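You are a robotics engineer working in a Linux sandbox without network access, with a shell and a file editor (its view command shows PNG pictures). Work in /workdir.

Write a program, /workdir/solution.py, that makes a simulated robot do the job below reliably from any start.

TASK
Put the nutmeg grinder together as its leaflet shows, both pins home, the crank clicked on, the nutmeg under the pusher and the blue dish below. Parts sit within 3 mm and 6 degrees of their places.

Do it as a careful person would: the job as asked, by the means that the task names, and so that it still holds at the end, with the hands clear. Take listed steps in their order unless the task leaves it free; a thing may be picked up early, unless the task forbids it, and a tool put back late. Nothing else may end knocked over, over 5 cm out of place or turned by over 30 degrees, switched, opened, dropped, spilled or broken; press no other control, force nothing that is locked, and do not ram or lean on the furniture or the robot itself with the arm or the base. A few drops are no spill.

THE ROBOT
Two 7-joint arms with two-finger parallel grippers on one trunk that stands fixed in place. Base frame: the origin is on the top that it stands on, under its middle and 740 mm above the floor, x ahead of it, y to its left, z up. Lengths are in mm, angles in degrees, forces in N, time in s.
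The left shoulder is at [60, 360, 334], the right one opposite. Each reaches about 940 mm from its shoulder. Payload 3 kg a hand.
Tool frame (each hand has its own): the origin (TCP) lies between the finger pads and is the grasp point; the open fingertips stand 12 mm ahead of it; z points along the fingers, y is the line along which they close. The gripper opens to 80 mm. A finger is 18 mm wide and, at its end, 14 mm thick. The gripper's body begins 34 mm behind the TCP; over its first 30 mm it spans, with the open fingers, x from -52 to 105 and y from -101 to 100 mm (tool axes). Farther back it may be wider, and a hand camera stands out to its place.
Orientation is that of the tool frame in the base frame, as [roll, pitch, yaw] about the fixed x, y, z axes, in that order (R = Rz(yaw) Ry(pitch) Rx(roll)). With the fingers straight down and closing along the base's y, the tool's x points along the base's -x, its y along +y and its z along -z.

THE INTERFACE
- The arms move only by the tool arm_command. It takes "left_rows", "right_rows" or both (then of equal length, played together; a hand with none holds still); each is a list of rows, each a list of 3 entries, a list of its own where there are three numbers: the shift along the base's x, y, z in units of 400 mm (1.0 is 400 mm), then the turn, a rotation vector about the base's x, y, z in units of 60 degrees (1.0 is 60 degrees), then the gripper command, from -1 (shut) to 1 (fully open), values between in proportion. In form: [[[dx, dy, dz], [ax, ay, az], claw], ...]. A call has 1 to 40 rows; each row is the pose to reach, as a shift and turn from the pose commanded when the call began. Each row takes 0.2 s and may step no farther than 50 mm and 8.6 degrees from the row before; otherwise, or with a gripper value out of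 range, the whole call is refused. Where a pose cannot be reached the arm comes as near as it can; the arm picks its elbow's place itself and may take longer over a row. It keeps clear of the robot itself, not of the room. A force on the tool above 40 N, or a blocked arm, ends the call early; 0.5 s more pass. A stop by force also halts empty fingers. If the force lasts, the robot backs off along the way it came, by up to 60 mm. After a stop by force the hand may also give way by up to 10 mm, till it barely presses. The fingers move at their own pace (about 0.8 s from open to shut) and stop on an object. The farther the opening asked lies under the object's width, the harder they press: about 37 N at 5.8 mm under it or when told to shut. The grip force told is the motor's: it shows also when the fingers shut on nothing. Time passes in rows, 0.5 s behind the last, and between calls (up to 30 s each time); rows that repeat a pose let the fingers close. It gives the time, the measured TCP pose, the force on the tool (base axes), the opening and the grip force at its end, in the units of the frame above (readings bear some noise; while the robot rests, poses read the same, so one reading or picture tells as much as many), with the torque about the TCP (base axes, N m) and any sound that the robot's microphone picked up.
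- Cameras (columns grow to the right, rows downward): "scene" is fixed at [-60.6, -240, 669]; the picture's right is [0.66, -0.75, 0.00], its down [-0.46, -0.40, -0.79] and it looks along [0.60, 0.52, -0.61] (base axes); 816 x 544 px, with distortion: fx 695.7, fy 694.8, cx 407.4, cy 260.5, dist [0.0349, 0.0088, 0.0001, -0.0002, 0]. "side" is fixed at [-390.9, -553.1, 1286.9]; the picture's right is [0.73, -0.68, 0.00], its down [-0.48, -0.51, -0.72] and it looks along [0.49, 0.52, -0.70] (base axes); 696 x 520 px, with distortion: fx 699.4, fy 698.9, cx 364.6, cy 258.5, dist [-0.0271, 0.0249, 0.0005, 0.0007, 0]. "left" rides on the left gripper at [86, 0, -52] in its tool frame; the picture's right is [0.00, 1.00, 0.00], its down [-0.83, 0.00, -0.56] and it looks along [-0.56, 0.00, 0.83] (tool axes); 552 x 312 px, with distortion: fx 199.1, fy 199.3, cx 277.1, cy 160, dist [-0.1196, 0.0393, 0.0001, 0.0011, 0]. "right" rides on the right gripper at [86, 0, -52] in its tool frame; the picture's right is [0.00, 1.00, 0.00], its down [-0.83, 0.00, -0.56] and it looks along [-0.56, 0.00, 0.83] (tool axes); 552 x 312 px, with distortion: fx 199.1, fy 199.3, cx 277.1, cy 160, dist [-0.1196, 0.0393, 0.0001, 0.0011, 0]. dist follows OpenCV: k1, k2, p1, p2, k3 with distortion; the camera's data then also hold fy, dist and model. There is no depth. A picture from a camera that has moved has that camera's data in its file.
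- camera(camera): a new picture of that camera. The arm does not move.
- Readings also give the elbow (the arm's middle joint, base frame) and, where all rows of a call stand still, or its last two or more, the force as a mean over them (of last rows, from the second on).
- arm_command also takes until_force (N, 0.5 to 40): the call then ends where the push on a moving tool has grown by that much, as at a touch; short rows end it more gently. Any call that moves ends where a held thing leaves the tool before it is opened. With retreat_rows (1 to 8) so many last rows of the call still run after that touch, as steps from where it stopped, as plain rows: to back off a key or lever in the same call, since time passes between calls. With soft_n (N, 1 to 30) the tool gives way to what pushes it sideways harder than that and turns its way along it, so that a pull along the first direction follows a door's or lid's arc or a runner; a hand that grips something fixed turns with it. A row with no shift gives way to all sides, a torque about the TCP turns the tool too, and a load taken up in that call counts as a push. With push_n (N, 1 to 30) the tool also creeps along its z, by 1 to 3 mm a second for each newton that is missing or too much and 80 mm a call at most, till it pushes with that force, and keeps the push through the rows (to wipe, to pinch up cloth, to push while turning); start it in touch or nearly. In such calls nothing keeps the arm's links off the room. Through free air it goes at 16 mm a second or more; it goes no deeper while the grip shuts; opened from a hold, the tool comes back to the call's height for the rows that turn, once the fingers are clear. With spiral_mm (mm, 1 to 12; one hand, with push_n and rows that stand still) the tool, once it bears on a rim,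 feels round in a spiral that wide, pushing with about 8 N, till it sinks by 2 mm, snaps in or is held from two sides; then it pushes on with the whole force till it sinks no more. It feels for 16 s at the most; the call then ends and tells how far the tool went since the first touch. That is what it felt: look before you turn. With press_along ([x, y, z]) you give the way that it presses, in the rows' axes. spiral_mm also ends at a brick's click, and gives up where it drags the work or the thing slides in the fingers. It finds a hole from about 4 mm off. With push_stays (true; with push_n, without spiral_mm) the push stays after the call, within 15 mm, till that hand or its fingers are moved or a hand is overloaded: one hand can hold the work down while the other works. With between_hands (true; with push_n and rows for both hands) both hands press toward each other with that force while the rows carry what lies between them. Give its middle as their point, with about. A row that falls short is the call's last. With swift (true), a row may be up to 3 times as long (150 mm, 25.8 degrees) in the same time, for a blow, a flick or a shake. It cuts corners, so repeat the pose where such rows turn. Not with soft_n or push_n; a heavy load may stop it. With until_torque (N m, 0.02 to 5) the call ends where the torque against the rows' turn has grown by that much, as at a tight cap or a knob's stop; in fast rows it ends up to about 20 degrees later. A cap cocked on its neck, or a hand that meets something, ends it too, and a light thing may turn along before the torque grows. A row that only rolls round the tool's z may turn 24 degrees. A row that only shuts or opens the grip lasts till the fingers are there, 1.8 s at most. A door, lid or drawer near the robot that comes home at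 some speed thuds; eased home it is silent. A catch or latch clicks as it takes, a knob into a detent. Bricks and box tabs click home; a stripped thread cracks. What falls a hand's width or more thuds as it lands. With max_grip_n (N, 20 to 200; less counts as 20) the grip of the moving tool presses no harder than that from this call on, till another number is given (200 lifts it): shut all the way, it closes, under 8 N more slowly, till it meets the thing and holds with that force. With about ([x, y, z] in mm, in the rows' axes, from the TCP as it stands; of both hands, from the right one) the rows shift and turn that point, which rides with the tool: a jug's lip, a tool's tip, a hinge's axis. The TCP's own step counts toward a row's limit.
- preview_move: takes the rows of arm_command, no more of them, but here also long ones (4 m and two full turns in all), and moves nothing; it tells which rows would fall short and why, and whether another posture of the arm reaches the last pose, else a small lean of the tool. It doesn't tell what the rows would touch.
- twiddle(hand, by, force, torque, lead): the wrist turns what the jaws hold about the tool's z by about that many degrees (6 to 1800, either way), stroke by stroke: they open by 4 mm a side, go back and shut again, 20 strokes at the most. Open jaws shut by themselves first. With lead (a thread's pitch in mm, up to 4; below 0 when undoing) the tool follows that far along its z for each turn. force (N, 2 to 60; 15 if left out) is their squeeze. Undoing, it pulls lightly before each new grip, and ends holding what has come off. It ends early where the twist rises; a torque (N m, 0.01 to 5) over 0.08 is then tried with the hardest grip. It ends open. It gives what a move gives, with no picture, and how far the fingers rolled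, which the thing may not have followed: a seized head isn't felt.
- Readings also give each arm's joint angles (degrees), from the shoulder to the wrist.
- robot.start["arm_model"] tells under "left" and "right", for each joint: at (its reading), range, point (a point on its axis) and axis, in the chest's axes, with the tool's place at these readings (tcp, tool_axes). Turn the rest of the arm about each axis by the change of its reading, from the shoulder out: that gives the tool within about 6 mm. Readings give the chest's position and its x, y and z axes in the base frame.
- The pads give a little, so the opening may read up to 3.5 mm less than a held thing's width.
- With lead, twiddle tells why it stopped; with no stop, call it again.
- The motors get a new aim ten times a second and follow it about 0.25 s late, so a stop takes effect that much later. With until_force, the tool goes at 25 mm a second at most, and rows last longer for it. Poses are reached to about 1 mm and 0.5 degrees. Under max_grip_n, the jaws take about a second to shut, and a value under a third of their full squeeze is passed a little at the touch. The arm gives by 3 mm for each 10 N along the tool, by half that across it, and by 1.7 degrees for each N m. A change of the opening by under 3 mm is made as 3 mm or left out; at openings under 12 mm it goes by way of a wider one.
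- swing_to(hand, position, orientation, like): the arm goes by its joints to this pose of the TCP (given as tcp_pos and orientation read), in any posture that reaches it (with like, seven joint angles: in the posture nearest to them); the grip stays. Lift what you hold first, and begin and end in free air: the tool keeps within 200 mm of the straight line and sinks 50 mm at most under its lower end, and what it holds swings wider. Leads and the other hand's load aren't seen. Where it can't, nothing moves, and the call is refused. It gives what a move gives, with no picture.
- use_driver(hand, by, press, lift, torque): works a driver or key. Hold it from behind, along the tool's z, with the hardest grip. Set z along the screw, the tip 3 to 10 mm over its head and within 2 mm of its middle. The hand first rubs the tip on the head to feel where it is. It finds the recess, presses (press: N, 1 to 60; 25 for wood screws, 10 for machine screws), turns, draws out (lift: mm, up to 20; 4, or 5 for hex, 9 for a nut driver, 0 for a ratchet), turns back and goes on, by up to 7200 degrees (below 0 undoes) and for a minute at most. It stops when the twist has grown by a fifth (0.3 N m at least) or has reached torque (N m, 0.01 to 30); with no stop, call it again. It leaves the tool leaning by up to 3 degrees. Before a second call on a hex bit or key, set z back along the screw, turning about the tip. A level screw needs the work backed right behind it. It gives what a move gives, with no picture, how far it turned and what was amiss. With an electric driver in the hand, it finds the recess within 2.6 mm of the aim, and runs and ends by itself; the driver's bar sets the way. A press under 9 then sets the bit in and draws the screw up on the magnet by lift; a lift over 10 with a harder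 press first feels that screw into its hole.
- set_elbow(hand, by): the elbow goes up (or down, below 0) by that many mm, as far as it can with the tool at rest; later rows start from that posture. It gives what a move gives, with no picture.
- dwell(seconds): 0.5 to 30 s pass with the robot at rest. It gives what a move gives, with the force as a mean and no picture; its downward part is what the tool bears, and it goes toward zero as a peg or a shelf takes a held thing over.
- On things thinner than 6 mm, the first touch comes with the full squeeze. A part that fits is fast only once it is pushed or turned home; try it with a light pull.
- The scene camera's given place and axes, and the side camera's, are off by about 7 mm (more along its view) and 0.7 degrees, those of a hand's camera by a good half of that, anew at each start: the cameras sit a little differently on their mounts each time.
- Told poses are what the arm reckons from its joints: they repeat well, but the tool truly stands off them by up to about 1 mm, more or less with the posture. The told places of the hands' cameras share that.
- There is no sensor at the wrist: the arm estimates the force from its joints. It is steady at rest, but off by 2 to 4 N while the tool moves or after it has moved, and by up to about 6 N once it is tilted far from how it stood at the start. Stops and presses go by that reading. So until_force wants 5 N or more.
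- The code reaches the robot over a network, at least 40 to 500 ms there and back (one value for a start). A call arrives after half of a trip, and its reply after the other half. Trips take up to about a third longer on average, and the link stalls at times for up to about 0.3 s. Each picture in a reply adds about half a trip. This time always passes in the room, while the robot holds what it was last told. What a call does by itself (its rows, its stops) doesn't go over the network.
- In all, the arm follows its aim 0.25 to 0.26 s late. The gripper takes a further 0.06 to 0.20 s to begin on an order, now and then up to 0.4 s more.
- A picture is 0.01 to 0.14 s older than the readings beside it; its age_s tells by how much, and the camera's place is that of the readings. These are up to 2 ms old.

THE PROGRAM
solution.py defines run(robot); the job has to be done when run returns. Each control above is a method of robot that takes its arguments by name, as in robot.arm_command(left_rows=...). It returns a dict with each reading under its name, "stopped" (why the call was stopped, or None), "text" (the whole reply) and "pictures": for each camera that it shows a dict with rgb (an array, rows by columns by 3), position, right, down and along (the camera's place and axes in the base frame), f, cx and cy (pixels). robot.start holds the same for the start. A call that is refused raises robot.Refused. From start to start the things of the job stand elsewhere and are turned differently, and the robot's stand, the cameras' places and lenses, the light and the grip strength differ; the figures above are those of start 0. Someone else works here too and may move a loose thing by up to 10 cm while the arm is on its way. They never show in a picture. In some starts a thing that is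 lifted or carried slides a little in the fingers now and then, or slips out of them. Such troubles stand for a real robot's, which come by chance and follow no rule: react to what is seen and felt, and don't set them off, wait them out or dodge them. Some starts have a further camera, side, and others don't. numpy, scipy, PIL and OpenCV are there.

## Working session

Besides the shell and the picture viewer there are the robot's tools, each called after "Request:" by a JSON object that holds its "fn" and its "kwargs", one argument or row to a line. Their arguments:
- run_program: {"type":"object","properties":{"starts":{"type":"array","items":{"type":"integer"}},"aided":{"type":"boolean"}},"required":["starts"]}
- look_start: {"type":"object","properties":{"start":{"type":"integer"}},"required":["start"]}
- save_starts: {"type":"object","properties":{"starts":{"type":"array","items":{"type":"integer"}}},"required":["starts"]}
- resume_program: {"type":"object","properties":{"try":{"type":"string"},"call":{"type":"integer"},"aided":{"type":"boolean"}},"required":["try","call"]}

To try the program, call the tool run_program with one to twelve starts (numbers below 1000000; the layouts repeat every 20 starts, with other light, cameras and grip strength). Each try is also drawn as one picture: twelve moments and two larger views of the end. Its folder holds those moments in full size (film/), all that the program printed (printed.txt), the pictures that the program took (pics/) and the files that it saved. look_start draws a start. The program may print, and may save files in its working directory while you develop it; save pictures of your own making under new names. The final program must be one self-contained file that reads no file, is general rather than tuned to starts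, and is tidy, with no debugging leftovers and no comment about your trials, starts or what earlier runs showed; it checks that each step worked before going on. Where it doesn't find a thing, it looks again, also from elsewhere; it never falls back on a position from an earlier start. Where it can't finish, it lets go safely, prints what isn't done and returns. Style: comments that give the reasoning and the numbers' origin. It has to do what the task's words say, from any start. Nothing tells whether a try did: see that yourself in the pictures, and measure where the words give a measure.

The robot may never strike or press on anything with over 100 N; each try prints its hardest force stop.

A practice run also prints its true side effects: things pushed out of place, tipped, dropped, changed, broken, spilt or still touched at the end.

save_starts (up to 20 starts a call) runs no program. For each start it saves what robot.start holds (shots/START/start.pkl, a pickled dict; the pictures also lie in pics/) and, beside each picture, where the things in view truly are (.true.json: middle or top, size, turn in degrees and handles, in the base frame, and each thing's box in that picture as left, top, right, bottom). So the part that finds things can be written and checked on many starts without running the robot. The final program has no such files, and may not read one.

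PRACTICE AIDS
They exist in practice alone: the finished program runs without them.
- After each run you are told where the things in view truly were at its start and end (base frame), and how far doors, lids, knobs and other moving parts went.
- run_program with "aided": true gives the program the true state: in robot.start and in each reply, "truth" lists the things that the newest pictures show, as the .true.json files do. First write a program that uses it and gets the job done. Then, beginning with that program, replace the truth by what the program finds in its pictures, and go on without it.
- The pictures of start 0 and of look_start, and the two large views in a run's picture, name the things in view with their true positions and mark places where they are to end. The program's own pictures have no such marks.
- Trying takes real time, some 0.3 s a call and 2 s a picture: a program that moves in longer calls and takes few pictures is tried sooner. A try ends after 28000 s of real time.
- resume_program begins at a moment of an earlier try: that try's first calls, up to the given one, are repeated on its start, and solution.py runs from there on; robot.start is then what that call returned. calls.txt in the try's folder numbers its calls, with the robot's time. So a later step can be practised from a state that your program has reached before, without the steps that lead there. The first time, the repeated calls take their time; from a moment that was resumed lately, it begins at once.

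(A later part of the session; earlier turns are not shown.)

```bash
cd /workdir; cat src/h_plan.py
```

```text
# ---------------------------------------------------------------------------
# Planning: which hand takes a part how, and where the base has to stand for that
# ---------------------------------------------------------------------------

# The leaflet's steps 2 to 11: the part, what takes it, its pose on that, the way in, how deep it goes in,
# and how far short of home the hand may let go of it (a drum that sticks out farther tips in the housing's
# mouth). The pins come from the base's label side (-y).
Seat = namedtuple("Seat", "taker pose way depth shorts")
SEATS = {
    "column": Seat("base", TR(SOCKET_X, 0, 16), -UP, 23, (0,)),
    "pin1": Seat("base", TR(SOCKET_X, -22, 29) @ RX(-90), EYE4[1, :3], 49, (0, 8, 16)),
    "housing": Seat("column", TR(0, 0, 56.5), -UP, 23.5, (0,)),
    "pin2": Seat("housing", TR(0, -22, 10.5) @ RX(-90), EYE4[1, :3], 49, (0, 8, 16)),
    "drum": Seat("housing", TR(41, 0, AXLE_Z) @ RZ(180) @ RY(90), -EYE4[0, :3], 72, (19,)),
    "crank": Seat("housing", TR(-51.8, 0, AXLE_Z) @ RZ(90) @ RX(90), EYE4[0, :3], 17, (0,)),
    "chute": Seat("housing", TR(0, 0, 81), -UP, 12, (0,)),
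    "nutmeg": Seat("chute", TR(0, 0, -7.5), -UP, 50, (48,)),
    "pusher": Seat("chute", TR(0, 0, 14.5), -UP, 27.5, (10,)),
    "dish": Seat("base", TR(RECESS_X, 0, 12), -UP, 4, (0,)),
}
HANGING = TR(-51.8, 0, AXLE_Z) @ RY(90)     # the crank on the housing once it is let go
PUSHED = ("pin1", "pin2", "drum")           # these go the last of their way before the fingertips
BALL = TR(55.5, 0, -14)                     # the ball on the crank


def lean(heading, tilt):
    """The tool pointing down, turned about the upright, its fingers tilted toward its camera's side."""
    return RZ(heading) @ RY(tilt) @ DOWN


def grasps(frame, headings, width, best, ahead=0.0, most=65):
    """Tool poses round a point of a part, which lies `ahead` of the TCP; the width there; what each costs."""
    return [(frame @ lean(heading, tilt) @ TR(0, 0, -ahead), width, abs(tilt - best) / 15)
            for heading in headings for tilt in range(-most, most + 1, 5)]


# The points are high enough for the fingertips (12 to 15 mm under the TCP) to clear what is below.
SQUARE, ROUND = range(0, 360, 90), range(0, 360, 30)
GRASPS = {
    # Closing along the base, the pads bear its weight's lever; across it, it would swing between them.
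    "base": grasps(TR(SOCKET_X, 0, 32), (90, 270), 43.7, 0, most=20),
    "column": grasps(TR(0, 0, 70), SQUARE, 30, 10),
    "pin": grasps(RX(90) @ TR(0, -17.5, 8), (270,), 18, 35) + grasps(RX(90) @ TR(0, -17.5, 8), (90,), 18, -60),
    "housing": grasps(TR(0, 0, 86), (0, 180), 45.2, 10) + grasps(TR(-2, 0, 79), (90, 270), 54, 10),
    "drum": grasps(RY(-90) @ TR(17, 0, 1), (180,), 45.4, 35) + grasps(RY(-90) @ TR(17, 0, 1), (0,), 45.4, -20),
    # The crank is taken by its ball, with one finger's side against its arm (15.2 mm wide). Without that
    # backing it would turn in the fingers, and sit askew, when it is pressed on.
    "crank": [(RX(-90 * up) @ TR(55.5, up * (9.3 / np.cos(a) + 7.6 * np.tan(abs(a))), 0) @ lean(heading, np.degrees(a))
               @ TR(0, 0, -3.5), 27.6, abs(a * up * (180 - heading) / 90 - 0.2) * 4)
              for up in (1, -1) for heading in (90, 270) for a in np.radians(range(-42, 43, 6))],
    "chute": grasps(TR(0, 0, 32), SQUARE, 36, 5),
    "nutmeg": grasps(TR(0, 0, 11), ROUND, 22, 0, 6, 30),
    # Held by its round knob, the pusher may turn in the fingers, so its square body is preferred.
    "pusher": grasps(TR(0, 0, 33), SQUARE, 27.5, 5) + [(T, width, cost + 4) for T, width, cost in
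                                                       grasps(TR(0, 0, 50), ROUND, 23, 5, 4, 50)],
    "dish": grasps(TR(0, 0, 23.4), ROUND, 56, -20, 7, 40),
}
GRASPS = {name: sorted((grasp for grasp in table if distance(placed(grasp[0][None], HAND), SHAPES[name].solids, table=False) > 0),
                       key=lambda grasp: grasp[2]) for name, table in GRASPS.items()}
# Turns that leave a part as it was.
ALIKE = {
    "column": [RZ(a) @ end for a in (0, 180) for end in (EYE4, TR(0, 0, 80) @ RX(180))],
    "chute": [RZ(a) @ end for a in SQUARE for end in (EYE4, TR(0, 0, 41.7) @ RX(180))],
    "pin": [RZ(a) for a in SQUARE], "pusher": [RZ(a) for a in SQUARE],
    "drum": [RZ(a) for a in ROUND], "nutmeg": [RZ(a) for a in ROUND], "dish": [RZ(a) for a in ROUND],
}

GOOD = 8.0                  # mm of air, or degrees of joint room, beyond which more is no use
GAPE, SLACKEN = 20.0, 10.0  # how much wider than a part the fingers stand to take it, and to let it go
BACK, LIFT = 40.0, 20.0     # mm of straight way before a grasp, and of straight lift after it

# Where a part is to be let go, the way in, the length of that way, and what this choice costs.
Goal = namedtuple("Goal", "pose way length cost seat short")
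# `lying` is the part's pose as the grasp counts it.
Plan = namedtuple("Plan", "name worth margin arm grasp width lying goal")


def kind(name):
    return name.rstrip("12")


def goals_for(name, places):
    seat = SEATS[name]
    way = places[seat.taker][:3, :3] @ seat.way
    # The crank goes on with its arm to either side, level or aslant; let go, it swings down.
    turns = [(side + a, abs(a) / 30) for a in (0, 20, -20, 40, -40, 60, -60) for side in (0, 180)] if name == "crank" else [(0, 0)]
    return [Goal(shifted(places[seat.taker] @ seat.pose @ RZ(a), -way * short), way, seat.depth - short,
                 cost + (short - seat.shorts[0]) / 4, seat.pose @ RZ(a), short) for a, cost in turns for short in seat.shorts]


def goal_on_table(T):
    return Goal(T, -UP, 0.0, 0.0, None, 0)


def entry(goal):
    """The shift from a goal to where the free move ends and the way in begins."""
    return -goal.way * (goal.length + 12) + UP * 5 * (goal.way[2] < -0.5)


def margins(arm, stages, width, solids):
    """For each of many choices, the least margin over a move. Each stage is a stack of poses, and is joined
    to the first by a straight line."""
    least = np.where(stages[0][:, 2, 2] < -0.2, GOOD, -99.0)       # no hand gets under a part on a table
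    for T in arm.barred:
        for poses in stages:
            alike = np.einsum("nij,ij->n", poses[:, :3, :3], T[:3, :3]) > 1 + 2 * np.cos(np.radians(7))
            least[alike & (np.linalg.norm(poses[:, :3, 3] - T[:3, 3], axis=1) < 15)] = -99
    postures = np.zeros((len(stages), len(least), 7))
    for q, poses in zip(postures, stages):
        k = np.nonzero(least > 0)[0]
        q[k], room = arm.chain.solve(poses[k])
        # On a straight line, the arm cannot change over to another posture.
        steady = np.abs(q[k] - postures[0, k]).max(1, initial=0) < 40
        least[k] = np.minimum(least[k], np.where(steady, room - JOINT_ROOM + arm.daring, -99))
    # Fingers have to come close to things, so a millimetre there counts as four.
    for q in postures:
        k = np.nonzero(least > 0)[0]
        least[k] = np.minimum(least[k], arm.clearance(q[k], width, solids, far=GOOD, fingers=4) + arm.daring)
    for poses in stages[1:] if len(least) else ():
        for part in np.linspace(0, 1, int(gap(stages[0][0], poses[0])[0] / 12) + 2)[1:-1]:
            k = np.nonzero(least > 0)[0]
            tool = stages[0][k] + part * (poses[k] - stages[0][k])
            least[k] = np.minimum(least[k], arm.hand_clearance(tool, width, solids, far=GOOD, fingers=4) + arm.daring)
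    return least


def plan_move(arm, name, places, goals, enough=np.inf):
    """The best way for one hand to bring a part to one of the goals, or None. Cheap grasps are tried first.
    A part that has no place counts as lying wherever that suits the grasp."""
    table = GRASPS[kind(name)]
    alike = places[name] @ np.array(ALIKE.get(kind(name), [EYE4])) if name in places else LYING[name][0][0][None]
    solids, best, known = solids_of(places, but=[name]) + arm.other.as_solids(arm.other.parked), None, {}
    for first in range(0, len(table), 24):
        G, widths, costs = (np.array(column) for column in zip(*table[first:first + 24]))
        if best and (best.worth >= GOOD - costs[0] or best.margin >= enough):
            break
        for width in set(widths):
            for goal in goals:
                k = np.nonzero((widths == width) & (GOOD - costs - goal.cost > (best.worth if best else -99)))[0]
                T = goal.pose @ G[k]
                put = margins(arm, [T, pose(entry(goal)) @ T, T @ TR(0, 0, -BACK)], width + SLACKEN, solids)
                k, put = k[put > 0], put[put > 0]
                if not len(k):
                    continue
                T = (alike[:, None] @ G[k]).reshape(-1, 4, 4)
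                # Symmetry brings the same tool pose up again and again, so each is rated once.
                keys = [S.round(2).tobytes() for S in T + 1000]
                new = list({key: i for i, key in enumerate(keys) if key not in known}.values())
                if new:
                    N = T[new]
                    rated = (margins(arm, [N, N @ TR(0, 0, -BACK), TR(0, 0, LIFT) @ N], min(width + GAPE, 80), solids)
                             if name in places else distance(placed(N, HAND), [], GOOD))
                    known.update(zip([keys[i] for i in new], rated))
                margin = np.minimum(np.reshape([known[key] for key in keys], (len(alike), -1)), put)
                # A part is best taken with the fingers closing level, and not far from upright.
                aslant = (10 * np.abs(T[:, 2, 1]) + (1 + T[:, 2, 2])).reshape(margin.shape)
                worth = np.where(margin > 0, margin - costs[k] - goal.cost - aslant, -99)
                i, j = np.unravel_index(worth.argmax(), worth.shape)
                if worth[i, j] > (best.worth if best else -99):
                    best = Plan(name, worth[i, j], margin[i, j], arm, G[k[j]], width, alike[i], goal)
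    return best


def push_frame(name, places):
    """The point where a part is pushed home, with x along the push and z up. The crank's ball is pushed from
    the side that it hangs toward."""
    seat = SEATS[name]
    if name == "crank":
        side = np.sign((inv(places["housing"]) @ places["crank"] @ BALL)[1, 3])
        return places["housing"] @ pose((HANGING @ BALL)[:3, 3]) @ RZ(-90 * side) @ TR(-13.8, 0, 0)
    heading = np.degrees(np.arctan2(seat.way[1], seat.way[0]))
    return places[seat.taker] @ pose(seat.pose[:3, 3]) @ RZ(heading) @ (TR(0, 0, 0) if name == "drum" else TR(-22, 0, 2))


Push = namedtuple("Push", "worth margin arm pose opening")


def plan_pushes(arm, name, places, short):
    """All ways for a hand to push a pin or the drum home with the fingertips' leading edge, best first. A pin
    is pushed with shut fingers; on the drum's rim (radius 20 to 25 mm) they stand 30 mm apart, and the hand
    may roll about the drum."""
    frame, opening = push_frame(name, places), 30 if name == "drum" else 0
    choices = [(frame @ RX(roll) @ lean(heading, side * tilt) @ TR(-9 * side, 0, -12), abs(roll) / 60 + abs(tilt - 40) / 20)
               for roll in ((0,) if kind(name) == "pin" else range(-90, 91, 15))
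               for heading, side in ((180, 1), (0, -1)) for tilt in range(8, 76, 6)]
    T, costs = (np.array(column) for column in zip(*choices))
    solids = solids_of(places, but=[name]) + arm.other.as_solids(arm.other.parked)
    if name == "crank":
        solids += solids_of({name: places["housing"] @ HANGING})[:2]      # its hub and arm
    margin = margins(arm, [T, pose(-frame[:3, 0] * (short + 25)) @ T], opening, solids)
    return [Push(margin[k] - costs[k], margin[k], arm, T[k], opening) for k in np.argsort(costs - margin) if margin[k] > 0]


def best_of(plans):
    return max(filter(None, plans), key=lambda plan: plan.worth, default=None)


def backstop(arm, T, pushes):
    """Of the pushes on the drum, the best beside the arm that holds the crank at the tool pose T."""
    helper, q = arm.other, arm.chain.solve([T, T @ TR(0, 0, -BACK)])[0]
    postures = helper.chain.solve([push.pose for push in pushes])[0]
    air = helper.clearance(postures, 30, arm.as_solids(q[0]), far=GOOD) + arm.daring
    return best_of(push._replace(worth=push.worth - max(push.margin - a, 0), margin=min(push.margin, a))
                   for push, a in zip(pushes, air) if a > 0)


def built_up_to(name, places):
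    """The places as they will be when it is this part's turn."""
    places = dict(places)
    for earlier, seat in list(SEATS.items())[:list(SEATS).index(name)]:
        places[earlier] = places[seat.taker] @ (HANGING if earlier == "crank" else seat.pose)
    return places


def with_push(plan, push):
    """A plan is only as good as the push that goes with it."""
    lost = push and max(plan.margin - push.margin, 0)
    return push and plan._replace(worth=plan.worth - lost, margin=plan.margin - lost)


def plan_step(arms, name, places, enough=np.inf):
    """The best plan for one of the leaflet's steps, or None. The first arm, which stands in front of the
    work, is preferred."""
    best, goals = None, goals_for(name, places)
    for arm, cost in zip(arms, (0, 3)):
        pushes = plan_pushes(arm.other, "drum", places, 0) if name == "crank" else None
        for some in [goals] if pushes is None else [[goal] for goal in goals if pushes]:
            if best and (best.worth >= GOOD - cost - some[0].cost or best.margin >= enough):
                break
            plan = plan_move(arm, name, places, some, enough)
            if plan and pushes:
                plan = with_push(plan, backstop(arm, plan.goal.pose @ plan.grasp, pushes))
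            best = best_of([best, plan and plan._replace(worth=plan.worth - cost)])
    if best and name in PUSHED:
        return with_push(best, best_of(push for arm in arms for push in plan_pushes(arm, name, places, best.goal.short + 2)))
    return best


LOOSE = ("column", "housing", "crank", "chute", "nutmeg", "pusher", "dish")     # these may be set aside
HARDEST_FIRST = ("pin1", "pin2", "dish", "crank", "drum", "housing", "column", "chute", "pusher", "nutmeg")
UNDOABLE, ONE_MOVE = 50.0, 4.0      # what it costs if a step can't be done, and to move a part once more


def without(places, names):
    return {name: T for name, T in places.items() if name not in names}


def has_air(name, poses, places):
    """Whether a part would have 10 mm of air all round at each pose."""
    balls = placed(np.reshape(poses, (-1, 4, 4)), load_balls(name, EYE4))
    return distance(balls, solids_of(places, but=[name]), 11, table=False) > 10


def table_spots(name, places, yaws, step):
    """Poses of a part that are surely on the table: within the outline of the things that stand on it."""
    feet = np.vstack([apply(T, SHAPES[n].tri.reshape(-1, 3)) for n, T in places.items()])
    table = cv2.convexHull(feet[feet[:, 2] < 12, :2].astype(np.float32))
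    lying = LYING[name][-1 if kind(name) == "pin" else 0][0]
    x, y = np.round(places[name][:2, 3])
    return np.array([TR(x + i, y + j, 0) @ RZ(yaw) @ lying
                     for i in range(-20 * step, 20 * step, step) for j in range(-20 * step, 20 * step, step)
                     if cv2.pointPolygonTest(table, (x + i, y + j), True) > (50 if name == "base" else 15) for yaw in yaws])


def lack(arms, names, places, floor=UNDOABLE, undoable=UNDOABLE):
    """What these steps lack of a fair margin, summed up. The sum ends once it has passed `floor`."""
    total = 0.0
    for name in sorted(names, key=HARDEST_FIRST.index):
        if total >= floor:
            break
        plan = plan_step(arms, name, built_up_to(name, places), enough=3)
        # The dish goes in close under the housing wherever the base stands.
        total += max((1 if name == "dish" else 3) - plan.margin, 0) if plan else undoable
    return total


def plan_shift(arms, name, T, places):
    """How a part is moved to a place on the table, or None."""
    plans = (plan_move(arm, name, places, [goal_on_table(T)], enough=3) for arm in arms)
    return next(filter(None, plans), None) if has_air(name, T, places)[0] else None


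def plan_site(arms, places):
    """Where the base should stand, or None if it may stay. Drum and crank come from its two ends and the pins
    from its front, so the leaflet is best behind it. Loose parts can be cleared away, at a cost."""
    base, front, bare = places["base"], yaw_of(places["leaflet"]), without(places, LOOSE)
    sites = table_spots("base", places, front + np.arange(-45, 46, 15), 20)
    sites = sites[has_air("base", sites, bare)]
    costs = (ONE_MOVE * (1 + sum(~has_air("base", sites, {name: places[name]}) for name in LOOSE))
             + [gap(T, base)[0] / 100 + abs(wrap(yaw_of(T) - front)) / 30 for T in sites])
    best, least = None, UNDOABLE
    for tries, (cost, T) in enumerate([(0.0, base)] + sorted(zip(costs, sites), key=lambda site: site[0])):
        if cost >= least - 1 or (tries > 60 and least < UNDOABLE):
            break
        cost += lack(arms, SEATS, {**bare, "base": T}, least - cost)
        if cost < least and (T is base or plan_shift(arms, "base", T, bare)):
            covered = [name for name in LOOSE if not has_air("base", T, {name: places[name]})[0]]
            cost += lack(arms, SEATS, {**without(places, covered), "base": T}, least - cost, ONE_MOVE)
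            if cost < least:
                best, least = None if T is base else T, cost
    return best


def blockers(doable, places, loose):
    """The fewest loose parts that must go elsewhere for something to become doable; None if that won't do."""
    gone = list(loose)
    if not doable(without(places, gone)):
        return None
    for name in loose:
        if doable(without(places, set(gone) - {name})):
            gone.remove(name)
    return gone


def plan_aside(arms, doable, places, steps, site):
    """A move of a loose part that brings something nearer to being doable, and spoils none of the steps that
    are left, for which the base will stand on `site`; or None."""
    loose = [name for name in steps if name in LOOSE]
    gone = blockers(doable, places, loose) or []
    for name in gone:
        def can_be_taken(places):
            return any(plan_move(arm, name, places, [goal_on_table(places[name])], enough=0) for arm in arms)

        def can_follow(step, T):
            later = {**without(places, gone), name: T, "base": site}
            return lack(arms, [step], without(later, [name] if T is None else [])) < UNDOABLE

        if not can_be_taken(places):
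            plan = plan_aside(arms, can_be_taken, places, [step for step in steps if step != name], site)
            if plan:
                return plan
            continue
        spots = table_spots(name, places, range(0, LYING[name][0][1], 45), 30)
        spots = spots[has_air(name, spots, places) & has_air(name, spots, {"base": site})]
        # The left hand is most at ease some 450 mm from its shoulder, and the tower needs 150 mm round it. A
        # little chance keeps the tries from crowding on one place.
        costs = (np.abs(np.linalg.norm(spots[:, :2, 3] - arms[0].chain.shoulder[:2], axis=1) - 450) / 3
                 + np.maximum(150 - np.linalg.norm(spots[:, :3, 3] - apply(site, [SOCKET_X, 0, 0]), axis=1), 0)
                 + 60 * np.random.default_rng(0).random(len(spots)))
        kept = [step for step in steps if step == name or can_follow(step, None)]
        for T in spots[np.argsort(costs)[:250]]:
            plan = can_follow(name, T) and plan_shift(arms, name, T, places)
            if plan and doable({**without(places, gone), name: T}) and all(can_follow(step, T) for step in kept):
                return plan
    return None


# The hand camera in the tool frame, as the robot's description gives it.
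CAMERA = TR(86, 0, -52) @ RY(-34) @ RZ(90)


def plan_views(arm, places, point, heading, slope, reach):
    """The best tool poses from which the camera sees a point, from about `reach` mm away, looking along `heading`
    and `slope` degrees downward. The point lies above the picture's middle, clear of the fingers."""
    choices = [(pose(point) @ RZ(heading + turned) @ RY(90 + min(slope + steeper, 90)) @ RZ(roll - 90)
                @ TR(0, 0, -reach - farther) @ RX(-10) @ inv(CAMERA),
                abs(turned) / 12 + steeper / 8 + farther / 25 + abs(roll) / 200)
               for turned in (0, -20, 20, -45, 45) for steeper in (0, 12, 25) for farther in (0, 40, 90)
               for roll in range(-180, 180, 45)]
    T, costs = (np.array(column) for column in zip(*choices))
    q, room = arm.chain.solve(T)
    k = np.nonzero(room > JOINT_ROOM + 3)[0]
    solids = solids_of(places, but=[arm.load]) + arm.other.as_solids()
    air = arm.clearance(q[k], 80, solids, arm.load_balls(), 25)
    k, air = k[air > 10], air[air > 10]
    return T[k[np.argsort(costs[k] - air / 5)[:3]]]
```

```bash
cd /workdir; sed -n 1,310p src/i_job.py
```

```text
# ---------------------------------------------------------------------------
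# The job
# ---------------------------------------------------------------------------

# The table lies in front of the left arm. From 350 mm up, these six camera places (x, y, the hand's
# heading) show all of it twice or more; the differing headings bring out how the camera sits on its hand.
SURVEY = ((250, 170, -20), (440, 150, -90), (620, 170, -170), (620, 350, -180), (440, 350, -110), (260, 360, 0))
TABLE = ((100, -30), (800, 700))
PARKING = {"left": TR(600, 400, 640) @ RY(-40) @ lean(90, 0), "right": TR(460, -260, 320) @ DOWN}
TRIES = 8
DARING = (0.0, 1.8)         # only where nothing else helps, plans may use up nearly half of the hand's 4 mm of air
# Headings (from the base's x) along which a part shows well, and how deep it sits.
SIGHTS = {"pin1": (135, 45, 160), "pin2": (135, 45, 160), "drum": (110, 140, 80), "crank": (30, 60, 0), "dish": (130, 90, 170)}
NEAR = 2.0      # mm before a hole's mouth at which a part is lined up
# Where the mouth is tried if a part lands on its rim; the fits leave about half a mm a side.
PECKS = [(0, 0)] + [(r * np.cos(a), r * np.sin(a)) for r, first in ((0.9, 0), (1.7, 0.5))
                    for a in first + np.pi / 3 * np.array([0, 3, 1, 4, 2, 5])]


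class Job:
    def __init__(self, robot):
        self.robot, self.reply = robot, robot.start
        self.places = {}            # the pose of each thing, as last seen
        self.built = ["base"]       # the parts that are on the grinder
        self.lost = set()           # things that are no longer where they were last seen
        self.faint = set()          # things that were missed in a picture though they had not moved
        self.tries = 0              # how often the present step has failed
        self.arms = self.left, self.right = [Arm(self, hand, PARKING[hand]) for hand in ("left", "right")]
        self.left.other, self.right.other = self.right, self.left

    def call(self, control, **arguments):
        reply = getattr(self.robot, control)(**arguments)
        if "left_tcp_pos" in reply:     # a picture comes without readings
            self.reply = reply
        dbg_call(self, control, arguments, reply)
        return reply

    # Looking ---------------------------------------------------------------

    def survey(self, aside=0):
        """Pictures of the whole table; `aside` gives other places to look from."""
        views = []
        for x, y, heading in SURVEY:
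            T = lean(heading + 20 * aside, 34)
            T[:3, 3] = np.array([x + 40 * aside, y - 30 * abs(aside), 350]) - (T @ CAMERA)[:3, 3]
            views += self.left.look_from([shifted(T, UP * higher) for higher in (0, 50, 100)])
        return views

    def look_at(self, arm, point, heading, slope, reach):
        arm.other.park()
        return arm.look_from(plan_views(arm, self.places, point, heading, slope, reach))

    def calibrate(self, views, reaches):
        """Fits all known things and the cameras' mounts to each other."""
        bodies = {name: resting(name, T, 3, 3) for name, T in self.places.items() if name != "leaflet"}
        for mount in {view.mount for view in views}:
            mount.forget()
        fit(list(bodies.values()), views, reaches, learn=True)
        self.places.update({name: body.T for name, body in bodies.items()})
        dbg("cal", [a.mount.fix.round(2) for a in self.arms], {n: round(float(b.score), 2) for n, b in bodies.items()})

    def find_everything(self):
        self.places, self.lost, views = {}, set(), []
        for arm in self.arms:
            arm.mount = Mount()
        for aside in (0, 1, -1):
            views += self.survey(aside)
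            # Things of a clear colour are found though the camera is unsure; they tell how it sits.
            for names, slack in ((("base", "dish", "chute"), 3.5), (LYING, 1.5)):
                slices = Slices(views, *TABLE, slack)
                for name in names:
                    T = self.places[name] if name in self.places else find(name, slices, self.places, aside != 0)
                    if T is not None:
                        self.places[name] = T
                if self.places:
                    self.calibrate(views, (6, 3))
            missing = [name for name in LYING if name not in self.places]
            if not missing:
                break
        else:
            raise Trouble("not found: " + ", ".join(missing))
        self.places["rest"] = rest_under(self.places)
        self.calibrate(views, (3,))
        # Close, slanting pictures tell a camera's shift from its turn; the right camera is measured here too.
        base = self.places["base"][:3, 3] + UP * 20
        for heading in (60, 170):
            views += self.look_at(self.left, base, heading, 55, 170)
        self.calibrate(views, (3,))
        for point, heading, slope, reach in ((base - [0, 90, 0], 0, 90, 300), (base, 40, 55, 190), (base, 130, 60, 190)):
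            views += self.look_at(self.right, point, heading, slope, reach)
            self.calibrate(views, (12, 6, 3) if reach == 300 else (6, 3))
        # Pictures from before and after a thing was moved don't belong in one fit.
        for view in views:
            self.watch(view)
        if "base" in self.lost:
            raise Trouble("the base has moved between the pictures")

    def watch(self, view):
        """Notes the things on the table that should show in a picture, but don't."""
        for name in {"base", *self.steps_left()} - {self.left.load, self.right.load} - self.faint:
            _, uv, across = view.outline(SHAPES[name], self.places[name], others(self.places, name))
            if len(uv) > {"nutmeg": 15, "base": 120}.get(name, 50) and view.match(uv, across, 3, 1.5)[1].mean() < ABSENT:
                self.lost.add(name)
                dbg("MISSED", name, len(uv), view.match(uv, across, 3, 1.5)[1].mean().round(2))

    def look_round(self, aside=0):
        """Looks whether all things are where they were, and searches for those that are not."""
        views = self.survey(aside)
        for name in {"base", *self.steps_left()} - {self.left.load, self.right.load}:
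            body = self.grinder(3) if name == "base" else resting(name, self.places[name], 3, 4)
            fit([body], views, (3,), others(self.places, *(self.built if name == "base" else [name])))
            dbg("  still", name, round(body.score, 2), body.points)
            if body.score < LIKELY:
                self.lost.add(name)
                continue
            if name in self.lost:
                self.lost.remove(name)
                self.faint.add(name)
            self.relocate(name, body.T)
        for more in ([], [aside + 1], [aside - 1]):
            if self.lost:
                views += [view for aside in more for view in self.survey(aside)]
                self.search(views)
        if self.lost:
            raise Trouble("not found: " + ", ".join(sorted(self.lost)))

    def search(self, views):
        slices = Slices(views, *TABLE, 1.5)
        for name in sorted(self.lost):
            T = find(name, slices, without(self.places, [*self.lost, *(self.built if name == "base" else [])]), anyhow=True)
            dbg("refound", name, T is not None and fmt(T), "was", fmt(self.places[name]))
            if T is not None:
                self.relocate(name, T)
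                self.lost.remove(name)

    def relocate(self, name, T):
        """Notes a part's new pose; what is built on it goes along."""
        move, moved = T @ inv(self.places[name]), [name]
        for other in self.built[1:]:
            if SEATS[other].taker in moved:
                moved.append(other)
        self.places.update({part: move @ self.places[part] for part in moved})

    def grinder(self, mm):
        base = self.places["base"]
        return Body([(name, inv(base) @ self.places[name]) for name in self.built], base, (mm, mm, 0, 0, 0, 0.75 * mm))

    def see_grinder(self, views):
        """Corrects the place of the grinder as a whole, if enough of it shows."""
        body = self.grinder(2)
        fit([body], views, (4, 2), others(self.places, *self.built))
        dbg("  grinder", body.move.round(1), round(body.score, 2), body.points)
        if body.points > 120:
            if body.score < ABSENT:
                self.lost.add("base")
                raise Trouble("the grinder is not where it was")
            self.relocate("base", body.T)
        dbg_seen(self, 'base')

    def see_part(self, name, views, mm, degrees, along=0.0):
        """Corrects the pose of a part on the grinder, where the joints' play lets it lean. `along` is how far
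        it may be from there on the way in. Tells how well it was seen."""
        T, way, screens = self.places[name], self.way_in(name), others(self.places, name)
        axes = inv(T) @ pose(apply(T, SHAPES[name].tri.mean((0, 1))), self.places["base"][:3, :3])
        sigma = np.maximum([mm, mm, 0.4], np.abs(way @ (T @ axes)[:3, :3]) * along)
        starts = [T] + [shifted(self.seat(name), -way * short) for short in range(0, 29, 4) if name in PUSHED]
        bodies = [Body([(name, EYE4)], S, (*sigma, degrees, degrees, degrees), axes) for S in starts]
        if name == "crank":     # friction stops its swing up to some 15 degrees from plumb
            bodies = [Body([(name, EYE4)], T @ RZ(a), (mm, mm, along, degrees, degrees, 6)) for a in (0, 7, -7, 14, -14, 21, -21)]
        for body in bodies:
            fit([body], views, (2 * max(mm, along) + 1, 2), screens)
        # Where the pictures leave it open, the part is taken to be where the hand has left it.
        body = max(bodies, key=lambda body: body.score + 0.07 * (body is bodies[0] and name in PUSHED))
        dbg("  part", name, body.move.round(1), round(body.score, 2), body.points, round(painted(name, body.T, views, screens), 2))
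        if body.points < (12 if name == "nutmeg" else 35):
            return 0.0
        # Edges between faces of one strong colour hardly show from close by, but the colour does. The drum's
        # holes offer edges for any outline, so in the chute only the nutmeg's colour counts.
        score = max(body.score * (name != "nutmeg"), SURE * painted(name, body.T, views, screens) * (len(views) > 1))
        if score > ABSENT:
            self.relocate(name, body.T)
        dbg_seen(self, name)
        return score

    def way_in(self, name):
        return self.places[SEATS[name].taker][:3, :3] @ SEATS[name].way

    def see_load(self, arm, view):
        """Corrects how the part lies in the fingers, and notes whether it has slid there.

        The hand's own camera hardly tells how far away the part is, so the fit keeps close to the pose in
        which it was taken. A slide shows in that its edges leave the pixels where they last were; the
        changing background alone spoils up to a third of them."""
        arm.check_load()
        if arm.marks and len(arm.marks[0]) > 10:
            offset, weight = view.match(*arm.marks, 0, 0.7)
            stayed = ((np.abs(offset) < 0.6) & (weight > 0.15)).mean()
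            arm.slid = bool(arm.slid or stayed < 0.5)
            dbg("  stayed", round(stayed, 2), len(offset), "SLID" * int(stayed < 0.5))
        screens = others(self.places, arm.load)
        body = Body([(arm.load, EYE4)], arm.taken, (0.5, 0.3, 0.5, 0.5, 0.4, 0.5), inv(arm.taken), held=True)
        fit([body], [view], (4, 2), screens)
        dbg("  load", arm.load, body.move.round(1), round(body.score, 2), body.points, arm.width)
        arm.grip = body.T
        self.places[arm.load] = arm.T @ arm.grip
        _, uv, across = view.outline(SHAPES[arm.load], self.places[arm.load], screens, True)
        offset, weight = view.match(uv, across, 3, 1.5) if len(uv) else (np.zeros(0),) * 2
        arm.marks = (uv + offset[:, None] * across)[weight > 0.3], across[weight > 0.3]
        dbg_held(arm)

    # Handling --------------------------------------------------------------

    def take(self, plan):
        name, arm = plan.name, plan.arm
        dbg("take", name, arm.hand, round(plan.margin, 1), plan.goal.short, fmt(plan.lying @ plan.grasp), "->", fmt(plan.goal.pose @ plan.grasp))
        arm.other.park()
        arm.travel(plan.lying @ plan.grasp @ TR(0, 0, -BACK), min(plan.width + GAPE, 80))
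        view = arm.look()
        self.watch(view)
        body = resting(name, plan.lying, 3, 4)
        fit([body], [view], (14, 5, 2), others(self.places, name))
        dbg("  before", body.move.round(1), round(body.score, 2), body.points)
        if body.score < ABSENT or gap(body.T, plan.lying)[0] > 6:
            self.lost.add(name)
        if self.lost:
            raise Trouble("not where it was: " + ", ".join(sorted(self.lost)))
        self.places[name] = arm.source = body.T
        T = body.T @ plan.grasp
        # The fingers come down 3 mm beside the crank's arm, and only then move up to it.
        above = shifted(T, -3 * body.T[:3, 2] * (name == "crank")) @ TR(0, 0, -BACK)
        arm.settle(above)
        if arm.push(T[:3, 2], BACK - 3, 12, 4):
            arm.move(above, 10)
            raise Trouble(f"the fingers met something on their way to the {name}")
        arm.settle(T)
        arm.fingers(0)
        dbg("  grip", arm.width, arm.force().round(1))
        if not -5 < arm.width - plan.width < 3:
            arm.fingers(min(plan.width + GAPE, 80))
            arm.move(above, 10)
            raise Trouble(f"the fingers did not get the {name}")
        arm.load, arm.held_width, arm.marks, arm.slid = name, arm.width, None, False
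        arm.grip = arm.taken = inv(arm.T) @ body.T
        self.see_load(arm, arm.look())
        # A part that sits askew on the grinder has to come out of its seat first.
        seated = name in SEATS and name not in PUSHED and gap(body.T, self.seat(name))[0] < 20
        arm.move(shifted(arm.T, UP * (LIFT + SEATS[name].depth if seated else LIFT)), 5)
        self.see_load(arm, arm.look())

    def let_go(self, arm):
        self.places[arm.load] = arm.T @ arm.grip
        arm.load = None
        arm.fingers(arm.held_width + SLACKEN)
        arm.move(arm.T @ TR(0, 0, -BACK), 8)

    def set_down(self, arm, T):
        """Puts the part in the hand on the table at T."""
        name = arm.load
        arm.come_over(shifted(T @ inv(arm.grip), UP * 17))
        height = (arm.T @ arm.grip - T)[2, 3]
        # The base weighs 16 N, and the table should have taken most of that before the fingers open.
        arm.push(-UP, height + (10 if name == "base" else 4), 14 if name == "base" else 6)
        dbg("  down", fmt(arm.T @ arm.grip), arm.force().round(1))
        self.let_go(arm)
        body, view = resting(name, T, 3, 4), arm.look()
        fit([body], [view], (10, 4, 2), others(self.places, name))
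        dbg("  stands", body.move.round(1), round(body.score, 2))
        self.places[name] = body.T
        self.watch(view)
        if body.score < ABSENT:
            self.lost.add(name)
            raise Trouble(f"the {name} is not where it was set down")

    def shift(self, plan):
        self.take(plan)
        self.set_down(plan.arm, plan.goal.pose)

    def line_up(self, plan, before):
        """Holds the part `before` mm short of where it is to be let go, by a picture that shows both it and
        what takes it, so that the errors of arm and camera drop out. Gives the tool's pose at that goal."""
        name, arm, taker = plan.name, plan.arm, SEATS[plan.name].taker
        for _ in range(3):
            view = arm.look()
            self.see_load(arm, view)
            # After a slide its pose is known to some mm only, so it is better taken anew.
            if arm.slid and name != "nutmeg" and self.tries < TRIES / 2:
                raise Trouble(f"the {name} has slid in the fingers")
            self.see_grinder([view])
            self.watch(view)
            if taker != "base":
                self.see_part(taker, [view], 0.8, 0.7)
            way = self.way_in(name)
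            T = shifted(self.places[taker] @ plan.goal.seat @ inv(arm.grip), -way * plan.goal.short)
            off = gap(arm.T @ arm.grip, shifted(T, -way * before) @ arm.grip)
            if not arm.can_be_at(T, load=False):
                raise Trouble(f"the hand has no room to bring the {name} in")
            arm.settle(shifted(T, -way * before))
            if off[0] < 2 and off[1] < 1.5:
                break
        return T

    def insert(self, plan):
        """Brings the part in the hand into its seat, as far as the plan says."""
        name, arm, goal = plan.name, plan.arm, plan.goal
        arm.come_over(shifted(goal.pose @ inv(arm.grip), entry(goal)))
        self.line_up(plan, goal.length + 8)
        if name == "crank":
            self.back_up(plan)
```

```bash
cd /workdir; sed -n 310,600p src/i_job.py
```

```text
            self.back_up(plan)
        T = self.line_up(plan, goal.length + NEAR + 1)
        way = self.way_in(name)
        sides = unit(np.cross(way, [0.3, 0.3, 1] if abs(way[2]) < 0.5 else self.places["base"][:3, 1]))
        sides = np.array([sides, np.cross(way, sides)])

        def left_to_go():
            return (T[:3, 3] - arm.T[:3, 3]) @ way

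        # Parts that stand in their seats are pressed on it. Where one only has to be far enough in, a
        # push must stay under the 9 N that tip the grinder.
        beyond = 0 if goal.short or name == "crank" else 9
        start, landed = goal.length + NEAR, 0.0
        for k, peck in enumerate(PECKS):
            if not (name in ("chute", "pusher") and landed > goal.length - 3 and self.corner_first(arm, shifted(T, -way * landed), k)):
                arm.settle(shifted(T, peck @ sides - way * start))
            touched = arm.push(way, left_to_go() + beyond, 8 if way[2] < -0.5 else 6)
            landed = left_to_go()
            dbg("  peck", k, touched, round(left_to_go(), 1), (sides @ (arm.T[:3, 3] - T[:3, 3])).round(1), arm.force().round(1))
            if landed < -6:
                raise Trouble(f"the {name} met no seat")
            if landed < (4.5 if name == "crank" else np.clip(goal.length / 4, 2.5, 5)):
                return
            start = landed + 3 if landed > goal.length - 3 else min(landed + 3, goal.length + NEAR)
            arm.rows([shifted(arm.T, -way * (start - landed))] * 2)
            if k % 4 == 0 and start > goal.length - 3:
                T = self.line_up(plan, start)
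        raise Trouble(f"the {name} does not go in")

    def corner_first(self, arm, T, k):
        """Starts a square part that lands on its seat's rim with the tool at T; tells whether there was room to.

        These parts have no chamfer and half a mm of play. Tilted by 7 degrees, the k-th corner dips 2.2 mm into
        the mouth while the others are still above the rim. Moved outward, it finds the two walls, and the tower
        yields to it. Set upright there, the part has all the play on its far sides."""
        corner = T @ arm.grip @ RZ(45 + 90 * k) @ TR(np.hypot(*SHAPES[arm.load].solids[0][1][:2]), 0, 0)
        poses = [corner @ TR(out, 0, up) @ RY(tilt) @ inv(corner) @ T
                 for out, up, tilt in ((-2.2, 2.5, 7), (-2.2, -2.2, 7), (2, -2.2, 7), (2, -2.2, 0), (1, -4, 0), (0, -5, 0))]
        if not arm.can_be_at(poses[0], load=False):
            return False
        arm.move(poses[0], 2)
        arm.settle(poses[0])
        arm.rows([S for A, B in zip(poses, poses[1:]) for S in line(A, B, 1, 1) + [B]], until_force=8)
        dbg("  corner", self.reply["stopped"], untwist(inv(corner) @ arm.T @ inv(T) @ corner).round(1))
        return True

    def choose_push(self, name, short):
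        for daring in np.repeat(DARING, 6):
            self.left.daring = self.right.daring = daring
            push = best_of(push._replace(worth=push.worth - cost) for arm, cost in zip(self.arms, (0, 4))
                           for push in plan_pushes(arm, name, self.places, short))
            if push and push.arm.reaches(push.pose):
                return push
        raise Trouble(f"no hand has room to push the {name} home")

    def push_home(self, name):
        """Pushes a pin or the drum the last of its way with the fingertips; gives the arm that did it."""
        way = self.way_in(name)
        short = max((self.seat(name) - self.places[name])[:3, 3] @ way, 0) + 2
        _, _, arm, T, opening = self.choose_push(name, short)
        arm.travel(shifted(T, -way * (short + 25)), opening)
        arm.move(shifted(T, -way * (short + 6)), 5)
        arm.settle(shifted(T, -way * (short + 6)))
        # The tower gives way by up to 6 mm before it pushes back, so the push goes on past the seat, in
        # steps with the force read at rest.
        free = None
        for _ in range(int(short + 15)):
            self.call("arm_command", **arm.step(way))
            free = arm.force() @ way if free is None else free
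            dbg("  push", round((arm.T[:3, 3] - T[:3, 3]) @ way, 1), round(free - arm.force() @ way, 1))
            if free - arm.force() @ way > 6:
                break
        left = (T[:3, 3] - arm.T[:3, 3]) @ way
        dbg("  pushed", arm.hand, round(-left, 1), round(free - arm.force() @ way, 1), "from", round(short, 1))
        self.call("arm_command", **arm.step(-way * 4))
        arm.move(shifted(T, -way * (short + 25)), 4)
        self.places[name] = shifted(self.seat(name), -way * max(left - 1, 0))
        return arm

    def back_up(self, plan):
        """Sets the other hand's fingertips 2 mm before the drum's rim, since the crank would push it out."""
        helper, way = plan.arm.other, self.way_in("drum")
        helper.daring = plan.arm.daring = DARING[-1]
        pushes = plan_pushes(helper, "drum", without(self.places, ["crank"]), 0)
        push = pushes and backstop(plan.arm, plan.goal.pose @ inv(plan.arm.grip), pushes)
        if not push:
            raise Trouble("no hand has room to hold the drum in")
        helper.travel(shifted(push.pose, -way * 25), push.opening)
        helper.move(shifted(push.pose, -way * 2), 4)
        helper.settle(shifted(push.pose, -way * 2))

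    def click(self, arm):
        """Both hands close in till the crank snaps on, which takes 10 to 18 N."""
        helper, way = arm.other, self.way_in("crank")
        free, clicked, pressed = arm.force() @ way, False, 0
        for _ in range(16):
            reply = self.call("arm_command", **arm.step(way), **helper.step(-way))
            clicked, pressed = "snap" in reply["text"] or "click" in reply["text"], free - arm.force() @ way
            dbg("  click", clicked, round(pressed, 1), round(helper.force() @ way, 1), fmt(inv(self.places["housing"]) @ arm.T @ arm.grip))
            if clicked or pressed > 27 or reply["stopped"]:
                break
        # The arms give by up to 3 mm for 10 N; that is taken back before anything lets go.
        ease = 0.2 * max(pressed, 0) + 0.5
        self.call("arm_command", **arm.step(-way * ease), **helper.step(way * ease))
        helper.move(shifted(helper.T, way * 25), 4)
        helper.park()
        if not clicked:
            raise Trouble("the crank did not click")

    # Steps -----------------------------------------------------------------

    def seat(self, name):
        return self.places[SEATS[name].taker] @ (HANGING if name == "crank" else SEATS[name].pose)

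    def misfit(self, name):
        """How far a part is from its seat: mm along the way in and across it, and degrees other than about a
        round part's axis."""
        seat, T = self.seat(name), self.places[name]
        slant = np.degrees(np.arccos(np.clip(seat[:3, 2] @ T[:3, 2], -1, 1)))
        middle, way = SHAPES[name].tri.mean((0, 1)) * (name != "crank"), self.way_in(name)
        off = apply(seat, middle) - apply(T, middle)
        return off @ way, np.linalg.norm(np.cross(off, way)), slant if name in (*PUSHED, "dish", "nutmeg") else gap(seat, T)[1]

    def steps_left(self):
        return [name for name in SEATS if name not in self.built]

    def plan(self, planner, site):
        """What a planner gives for the present places, once the robot has confirmed its reach. If it gives
        nothing, loose parts are set aside, with the base's `site` kept free."""
        for daring in DARING:
            self.left.daring = self.right.daring = daring
            for _ in range(14):
                if self.lost:
                    self.look_round()
                plan = planner(self.places)
                if plan is None:
                    aside = plan_aside(self.arms, planner, self.places, self.steps_left(), site)
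                    if aside is None:
                        break
                    if self.confirmed(aside):
                        self.shift(aside)
                elif plan is True or self.confirmed(plan):
                    return plan
        raise Trouble("the hands have no room for it")

    def confirmed(self, plan):
        return all(plan.arm.reaches(T @ plan.grasp) for T in (plan.lying, plan.goal.pose))

    def make_room(self):
        """Turns the base to face the hands, and moves parts that could not be reached when their turn comes."""
        self.left.daring = self.right.daring = 0.0
        site = plan_site(self.arms, self.places)
        if site is not None:
            self.shift(self.plan(lambda places: plan_shift(self.arms, "base", site, places), site))
        for name in SEATS:
            self.plan(lambda places: True if lack(self.arms, [name], places) < UNDOABLE else None, self.places["base"])

    def bring(self, name):
        """Takes a part to its seat, or as near to it as the fingers can go, and lets go of it."""
        plan = self.plan(lambda places: plan_step(self.arms, name, places), self.places["base"])
        arm, way = plan.arm, self.way_in(name)
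        self.take(plan)
        try:
            self.insert(plan)
            if name == "crank":
                self.click(arm)
        except Trouble:
            out = plan.goal.length + 12 - (plan.goal.pose - arm.T @ arm.grip)[:3, 3] @ way
            if arm.load and out > 0 and gap(arm.T @ arm.grip, plan.goal.pose)[0] < plan.goal.length + 30:
                arm.move(shifted(arm.T, -way * out), 4)
            raise
        self.let_go(arm)
        self.built.append(name)
        self.places[name] = shifted(self.seat(name), -way * plan.goal.short * (way[2] > -0.5))
        return arm

    def straighten_crank(self):
        """Nudges the crank's ball till it hangs plumb; gives the arm that did it."""
        way = push_frame("crank", self.places)[:3, 0]
        short = gap(*(T @ BALL for T in (self.seat("crank"), self.places["crank"])))[0]
        _, _, arm, T, opening = self.choose_push("crank", short)
        arm.travel(shifted(T, -way * (short + 25)), opening)
        arm.move(shifted(T, -way * (short + 3)), 5)
        arm.move(T, 1)
        arm.settle(T)
        arm.move(shifted(T, -way * 25), 4)
        self.places["crank"] = self.seat("crank")
        return arm

    def see_tower(self, views, name):
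        self.see_grinder(views)
        for part in ("column", "housing"):
            if part in self.built and part != name:
                self.see_part(part, views, 1.5, 1.2)
        return self.see_part(name, views, 1.2, 1.5, 2.5)

    def is_home(self, name):
        """Sideways, the seat leaves a part no more than its play, and the nutmeg may roll to the chute's wall; so
        what counts is how deep it sits. The dish alone lies loose. The crank is free to turn."""
        short, aside, degrees = self.misfit(name)
        return (abs(short) < 2.2 and aside < (2.6 if name == "dish" else 5) and degrees < (25 if name == "crank" else 4.5)
                or name == "nutmeg")

    def inspect(self, name, arm, home=True):
        """Sees how a part sits on the grinder: from where the hand is, and while in doubt from more sides."""
        views, expected = [arm.look()], self.places[name]
        middle = apply(expected, SHAPES[name].tri.mean((0, 1)))
        for heading in [*SIGHTS.get(name, (90, 150, 30)), None]:
            self.relocate(name, expected)
            score = self.see_tower(views, name)
            dbg("  seen", name, round(score, 2), np.round(self.misfit(name), 1), self.reply["time"])
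            if heading is None or (score > LIKELY and (self.is_home(name) or not home or len(views) > 1)):
                break
            views += self.look_at(self.left, middle, yaw_of(self.places["base"]) + heading, 85 if name == "nutmeg" else 35, 150)
        for view in views:
            self.watch(view)
        if score < ABSENT:
            self.built.remove(name)
            self.lost.add(name)
            raise Trouble(f"the {name} is not seen on the grinder")

    def do_step(self, name):
        pushed = name in PUSHED
        self.inspect(name, self.left if name in self.built else self.bring(name), home=not pushed)
        if pushed:
            self.inspect(name, self.push_home(name))
        elif name == "crank" and self.misfit(name)[2] > 3 and plan_pushes(self.left, name, self.places, 9) + plan_pushes(self.right, name, self.places, 9):
            self.inspect(name, self.straighten_crank())
        dbg("done", name, np.round(self.misfit(name), 1), self.reply["time"])
        if not self.is_home(name):
            if not pushed and name != "crank":
                self.built.remove(name)
            raise Trouble("it sits {:.1f} mm short, {:.1f} mm aside and {:.1f} degrees askew".format(*self.misfit(name)))

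    def put_back(self, arm):
        """Sets down what a hand holds: where it came from, or else on the nearest free spot."""
        name, rest = arm.load, without(self.places, [arm.load])
        spots = table_spots(name, {**rest, name: arm.source}, yaw_of(arm.T @ arm.grip) + np.arange(0, 360, 45), 30)
        spots = sorted(spots[has_air(name, spots, rest)], key=lambda T: sum(gap(T, arm.source)))
        if distance(placed(arm.source[None], load_balls(name, EYE4)), solids_of(rest, but=["rest"]), table=False)[0] > 0:
            spots.insert(0, arm.source)
        for T in spots[:200]:
            if arm.can_be_at(T @ inv(arm.grip), load=False) and arm.can_be_at(shifted(T, UP * 17) @ inv(arm.grip), load=False):
                return self.set_down(arm, T)
        raise Trouble(f"there is no place to set the {name} down")

    def recover(self):
        """Empties the hands and looks at all things anew. If something has moved, that must be found before
        anything is set down, unless the load is the base, which would fill the picture."""
        for arm in self.arms:
            if arm.load:
                if self.lost and arm.load != "base":
                    self.look_round()
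                self.put_back(arm)
        self.look_round((self.tries - 1) % 2)

    def attempt(self, what, step, *arguments):
        """Does a step. If it fails, all is looked at anew, the hands are emptied, and it is tried again."""
        for self.tries in range(TRIES):
            try:
                if self.tries and step != self.find_everything:
                    self.recover()
                return step(*arguments)
            except (Trouble, self.robot.Refused) as trouble:
                print(f"{what}: {trouble}")
                dbg("TROUBLE", what, trouble, self.calls)
        raise Trouble(f"{what} failed {TRIES} times")

    def work(self):
        # The left hand may start over the leaflet, so it first draws back toward the table's front.
        self.right.park()
        self.left.move(shifted(self.left.T, [0, -60, max(0, 310 - self.left.T[2, 3])]))
        self.attempt("looking", self.find_everything)
        dbg_truth(self)
        self.attempt("making room", self.make_room)
        for name in SEATS:
            self.attempt(name, self.do_step, name)
        for arm in self.arms:
            arm.park()


def run(robot):
    job = Job(robot)
    try:
        job.work()
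    except Trouble as trouble:
        print("Not finished:", trouble)
    finally:
        dbg_end(job)
```

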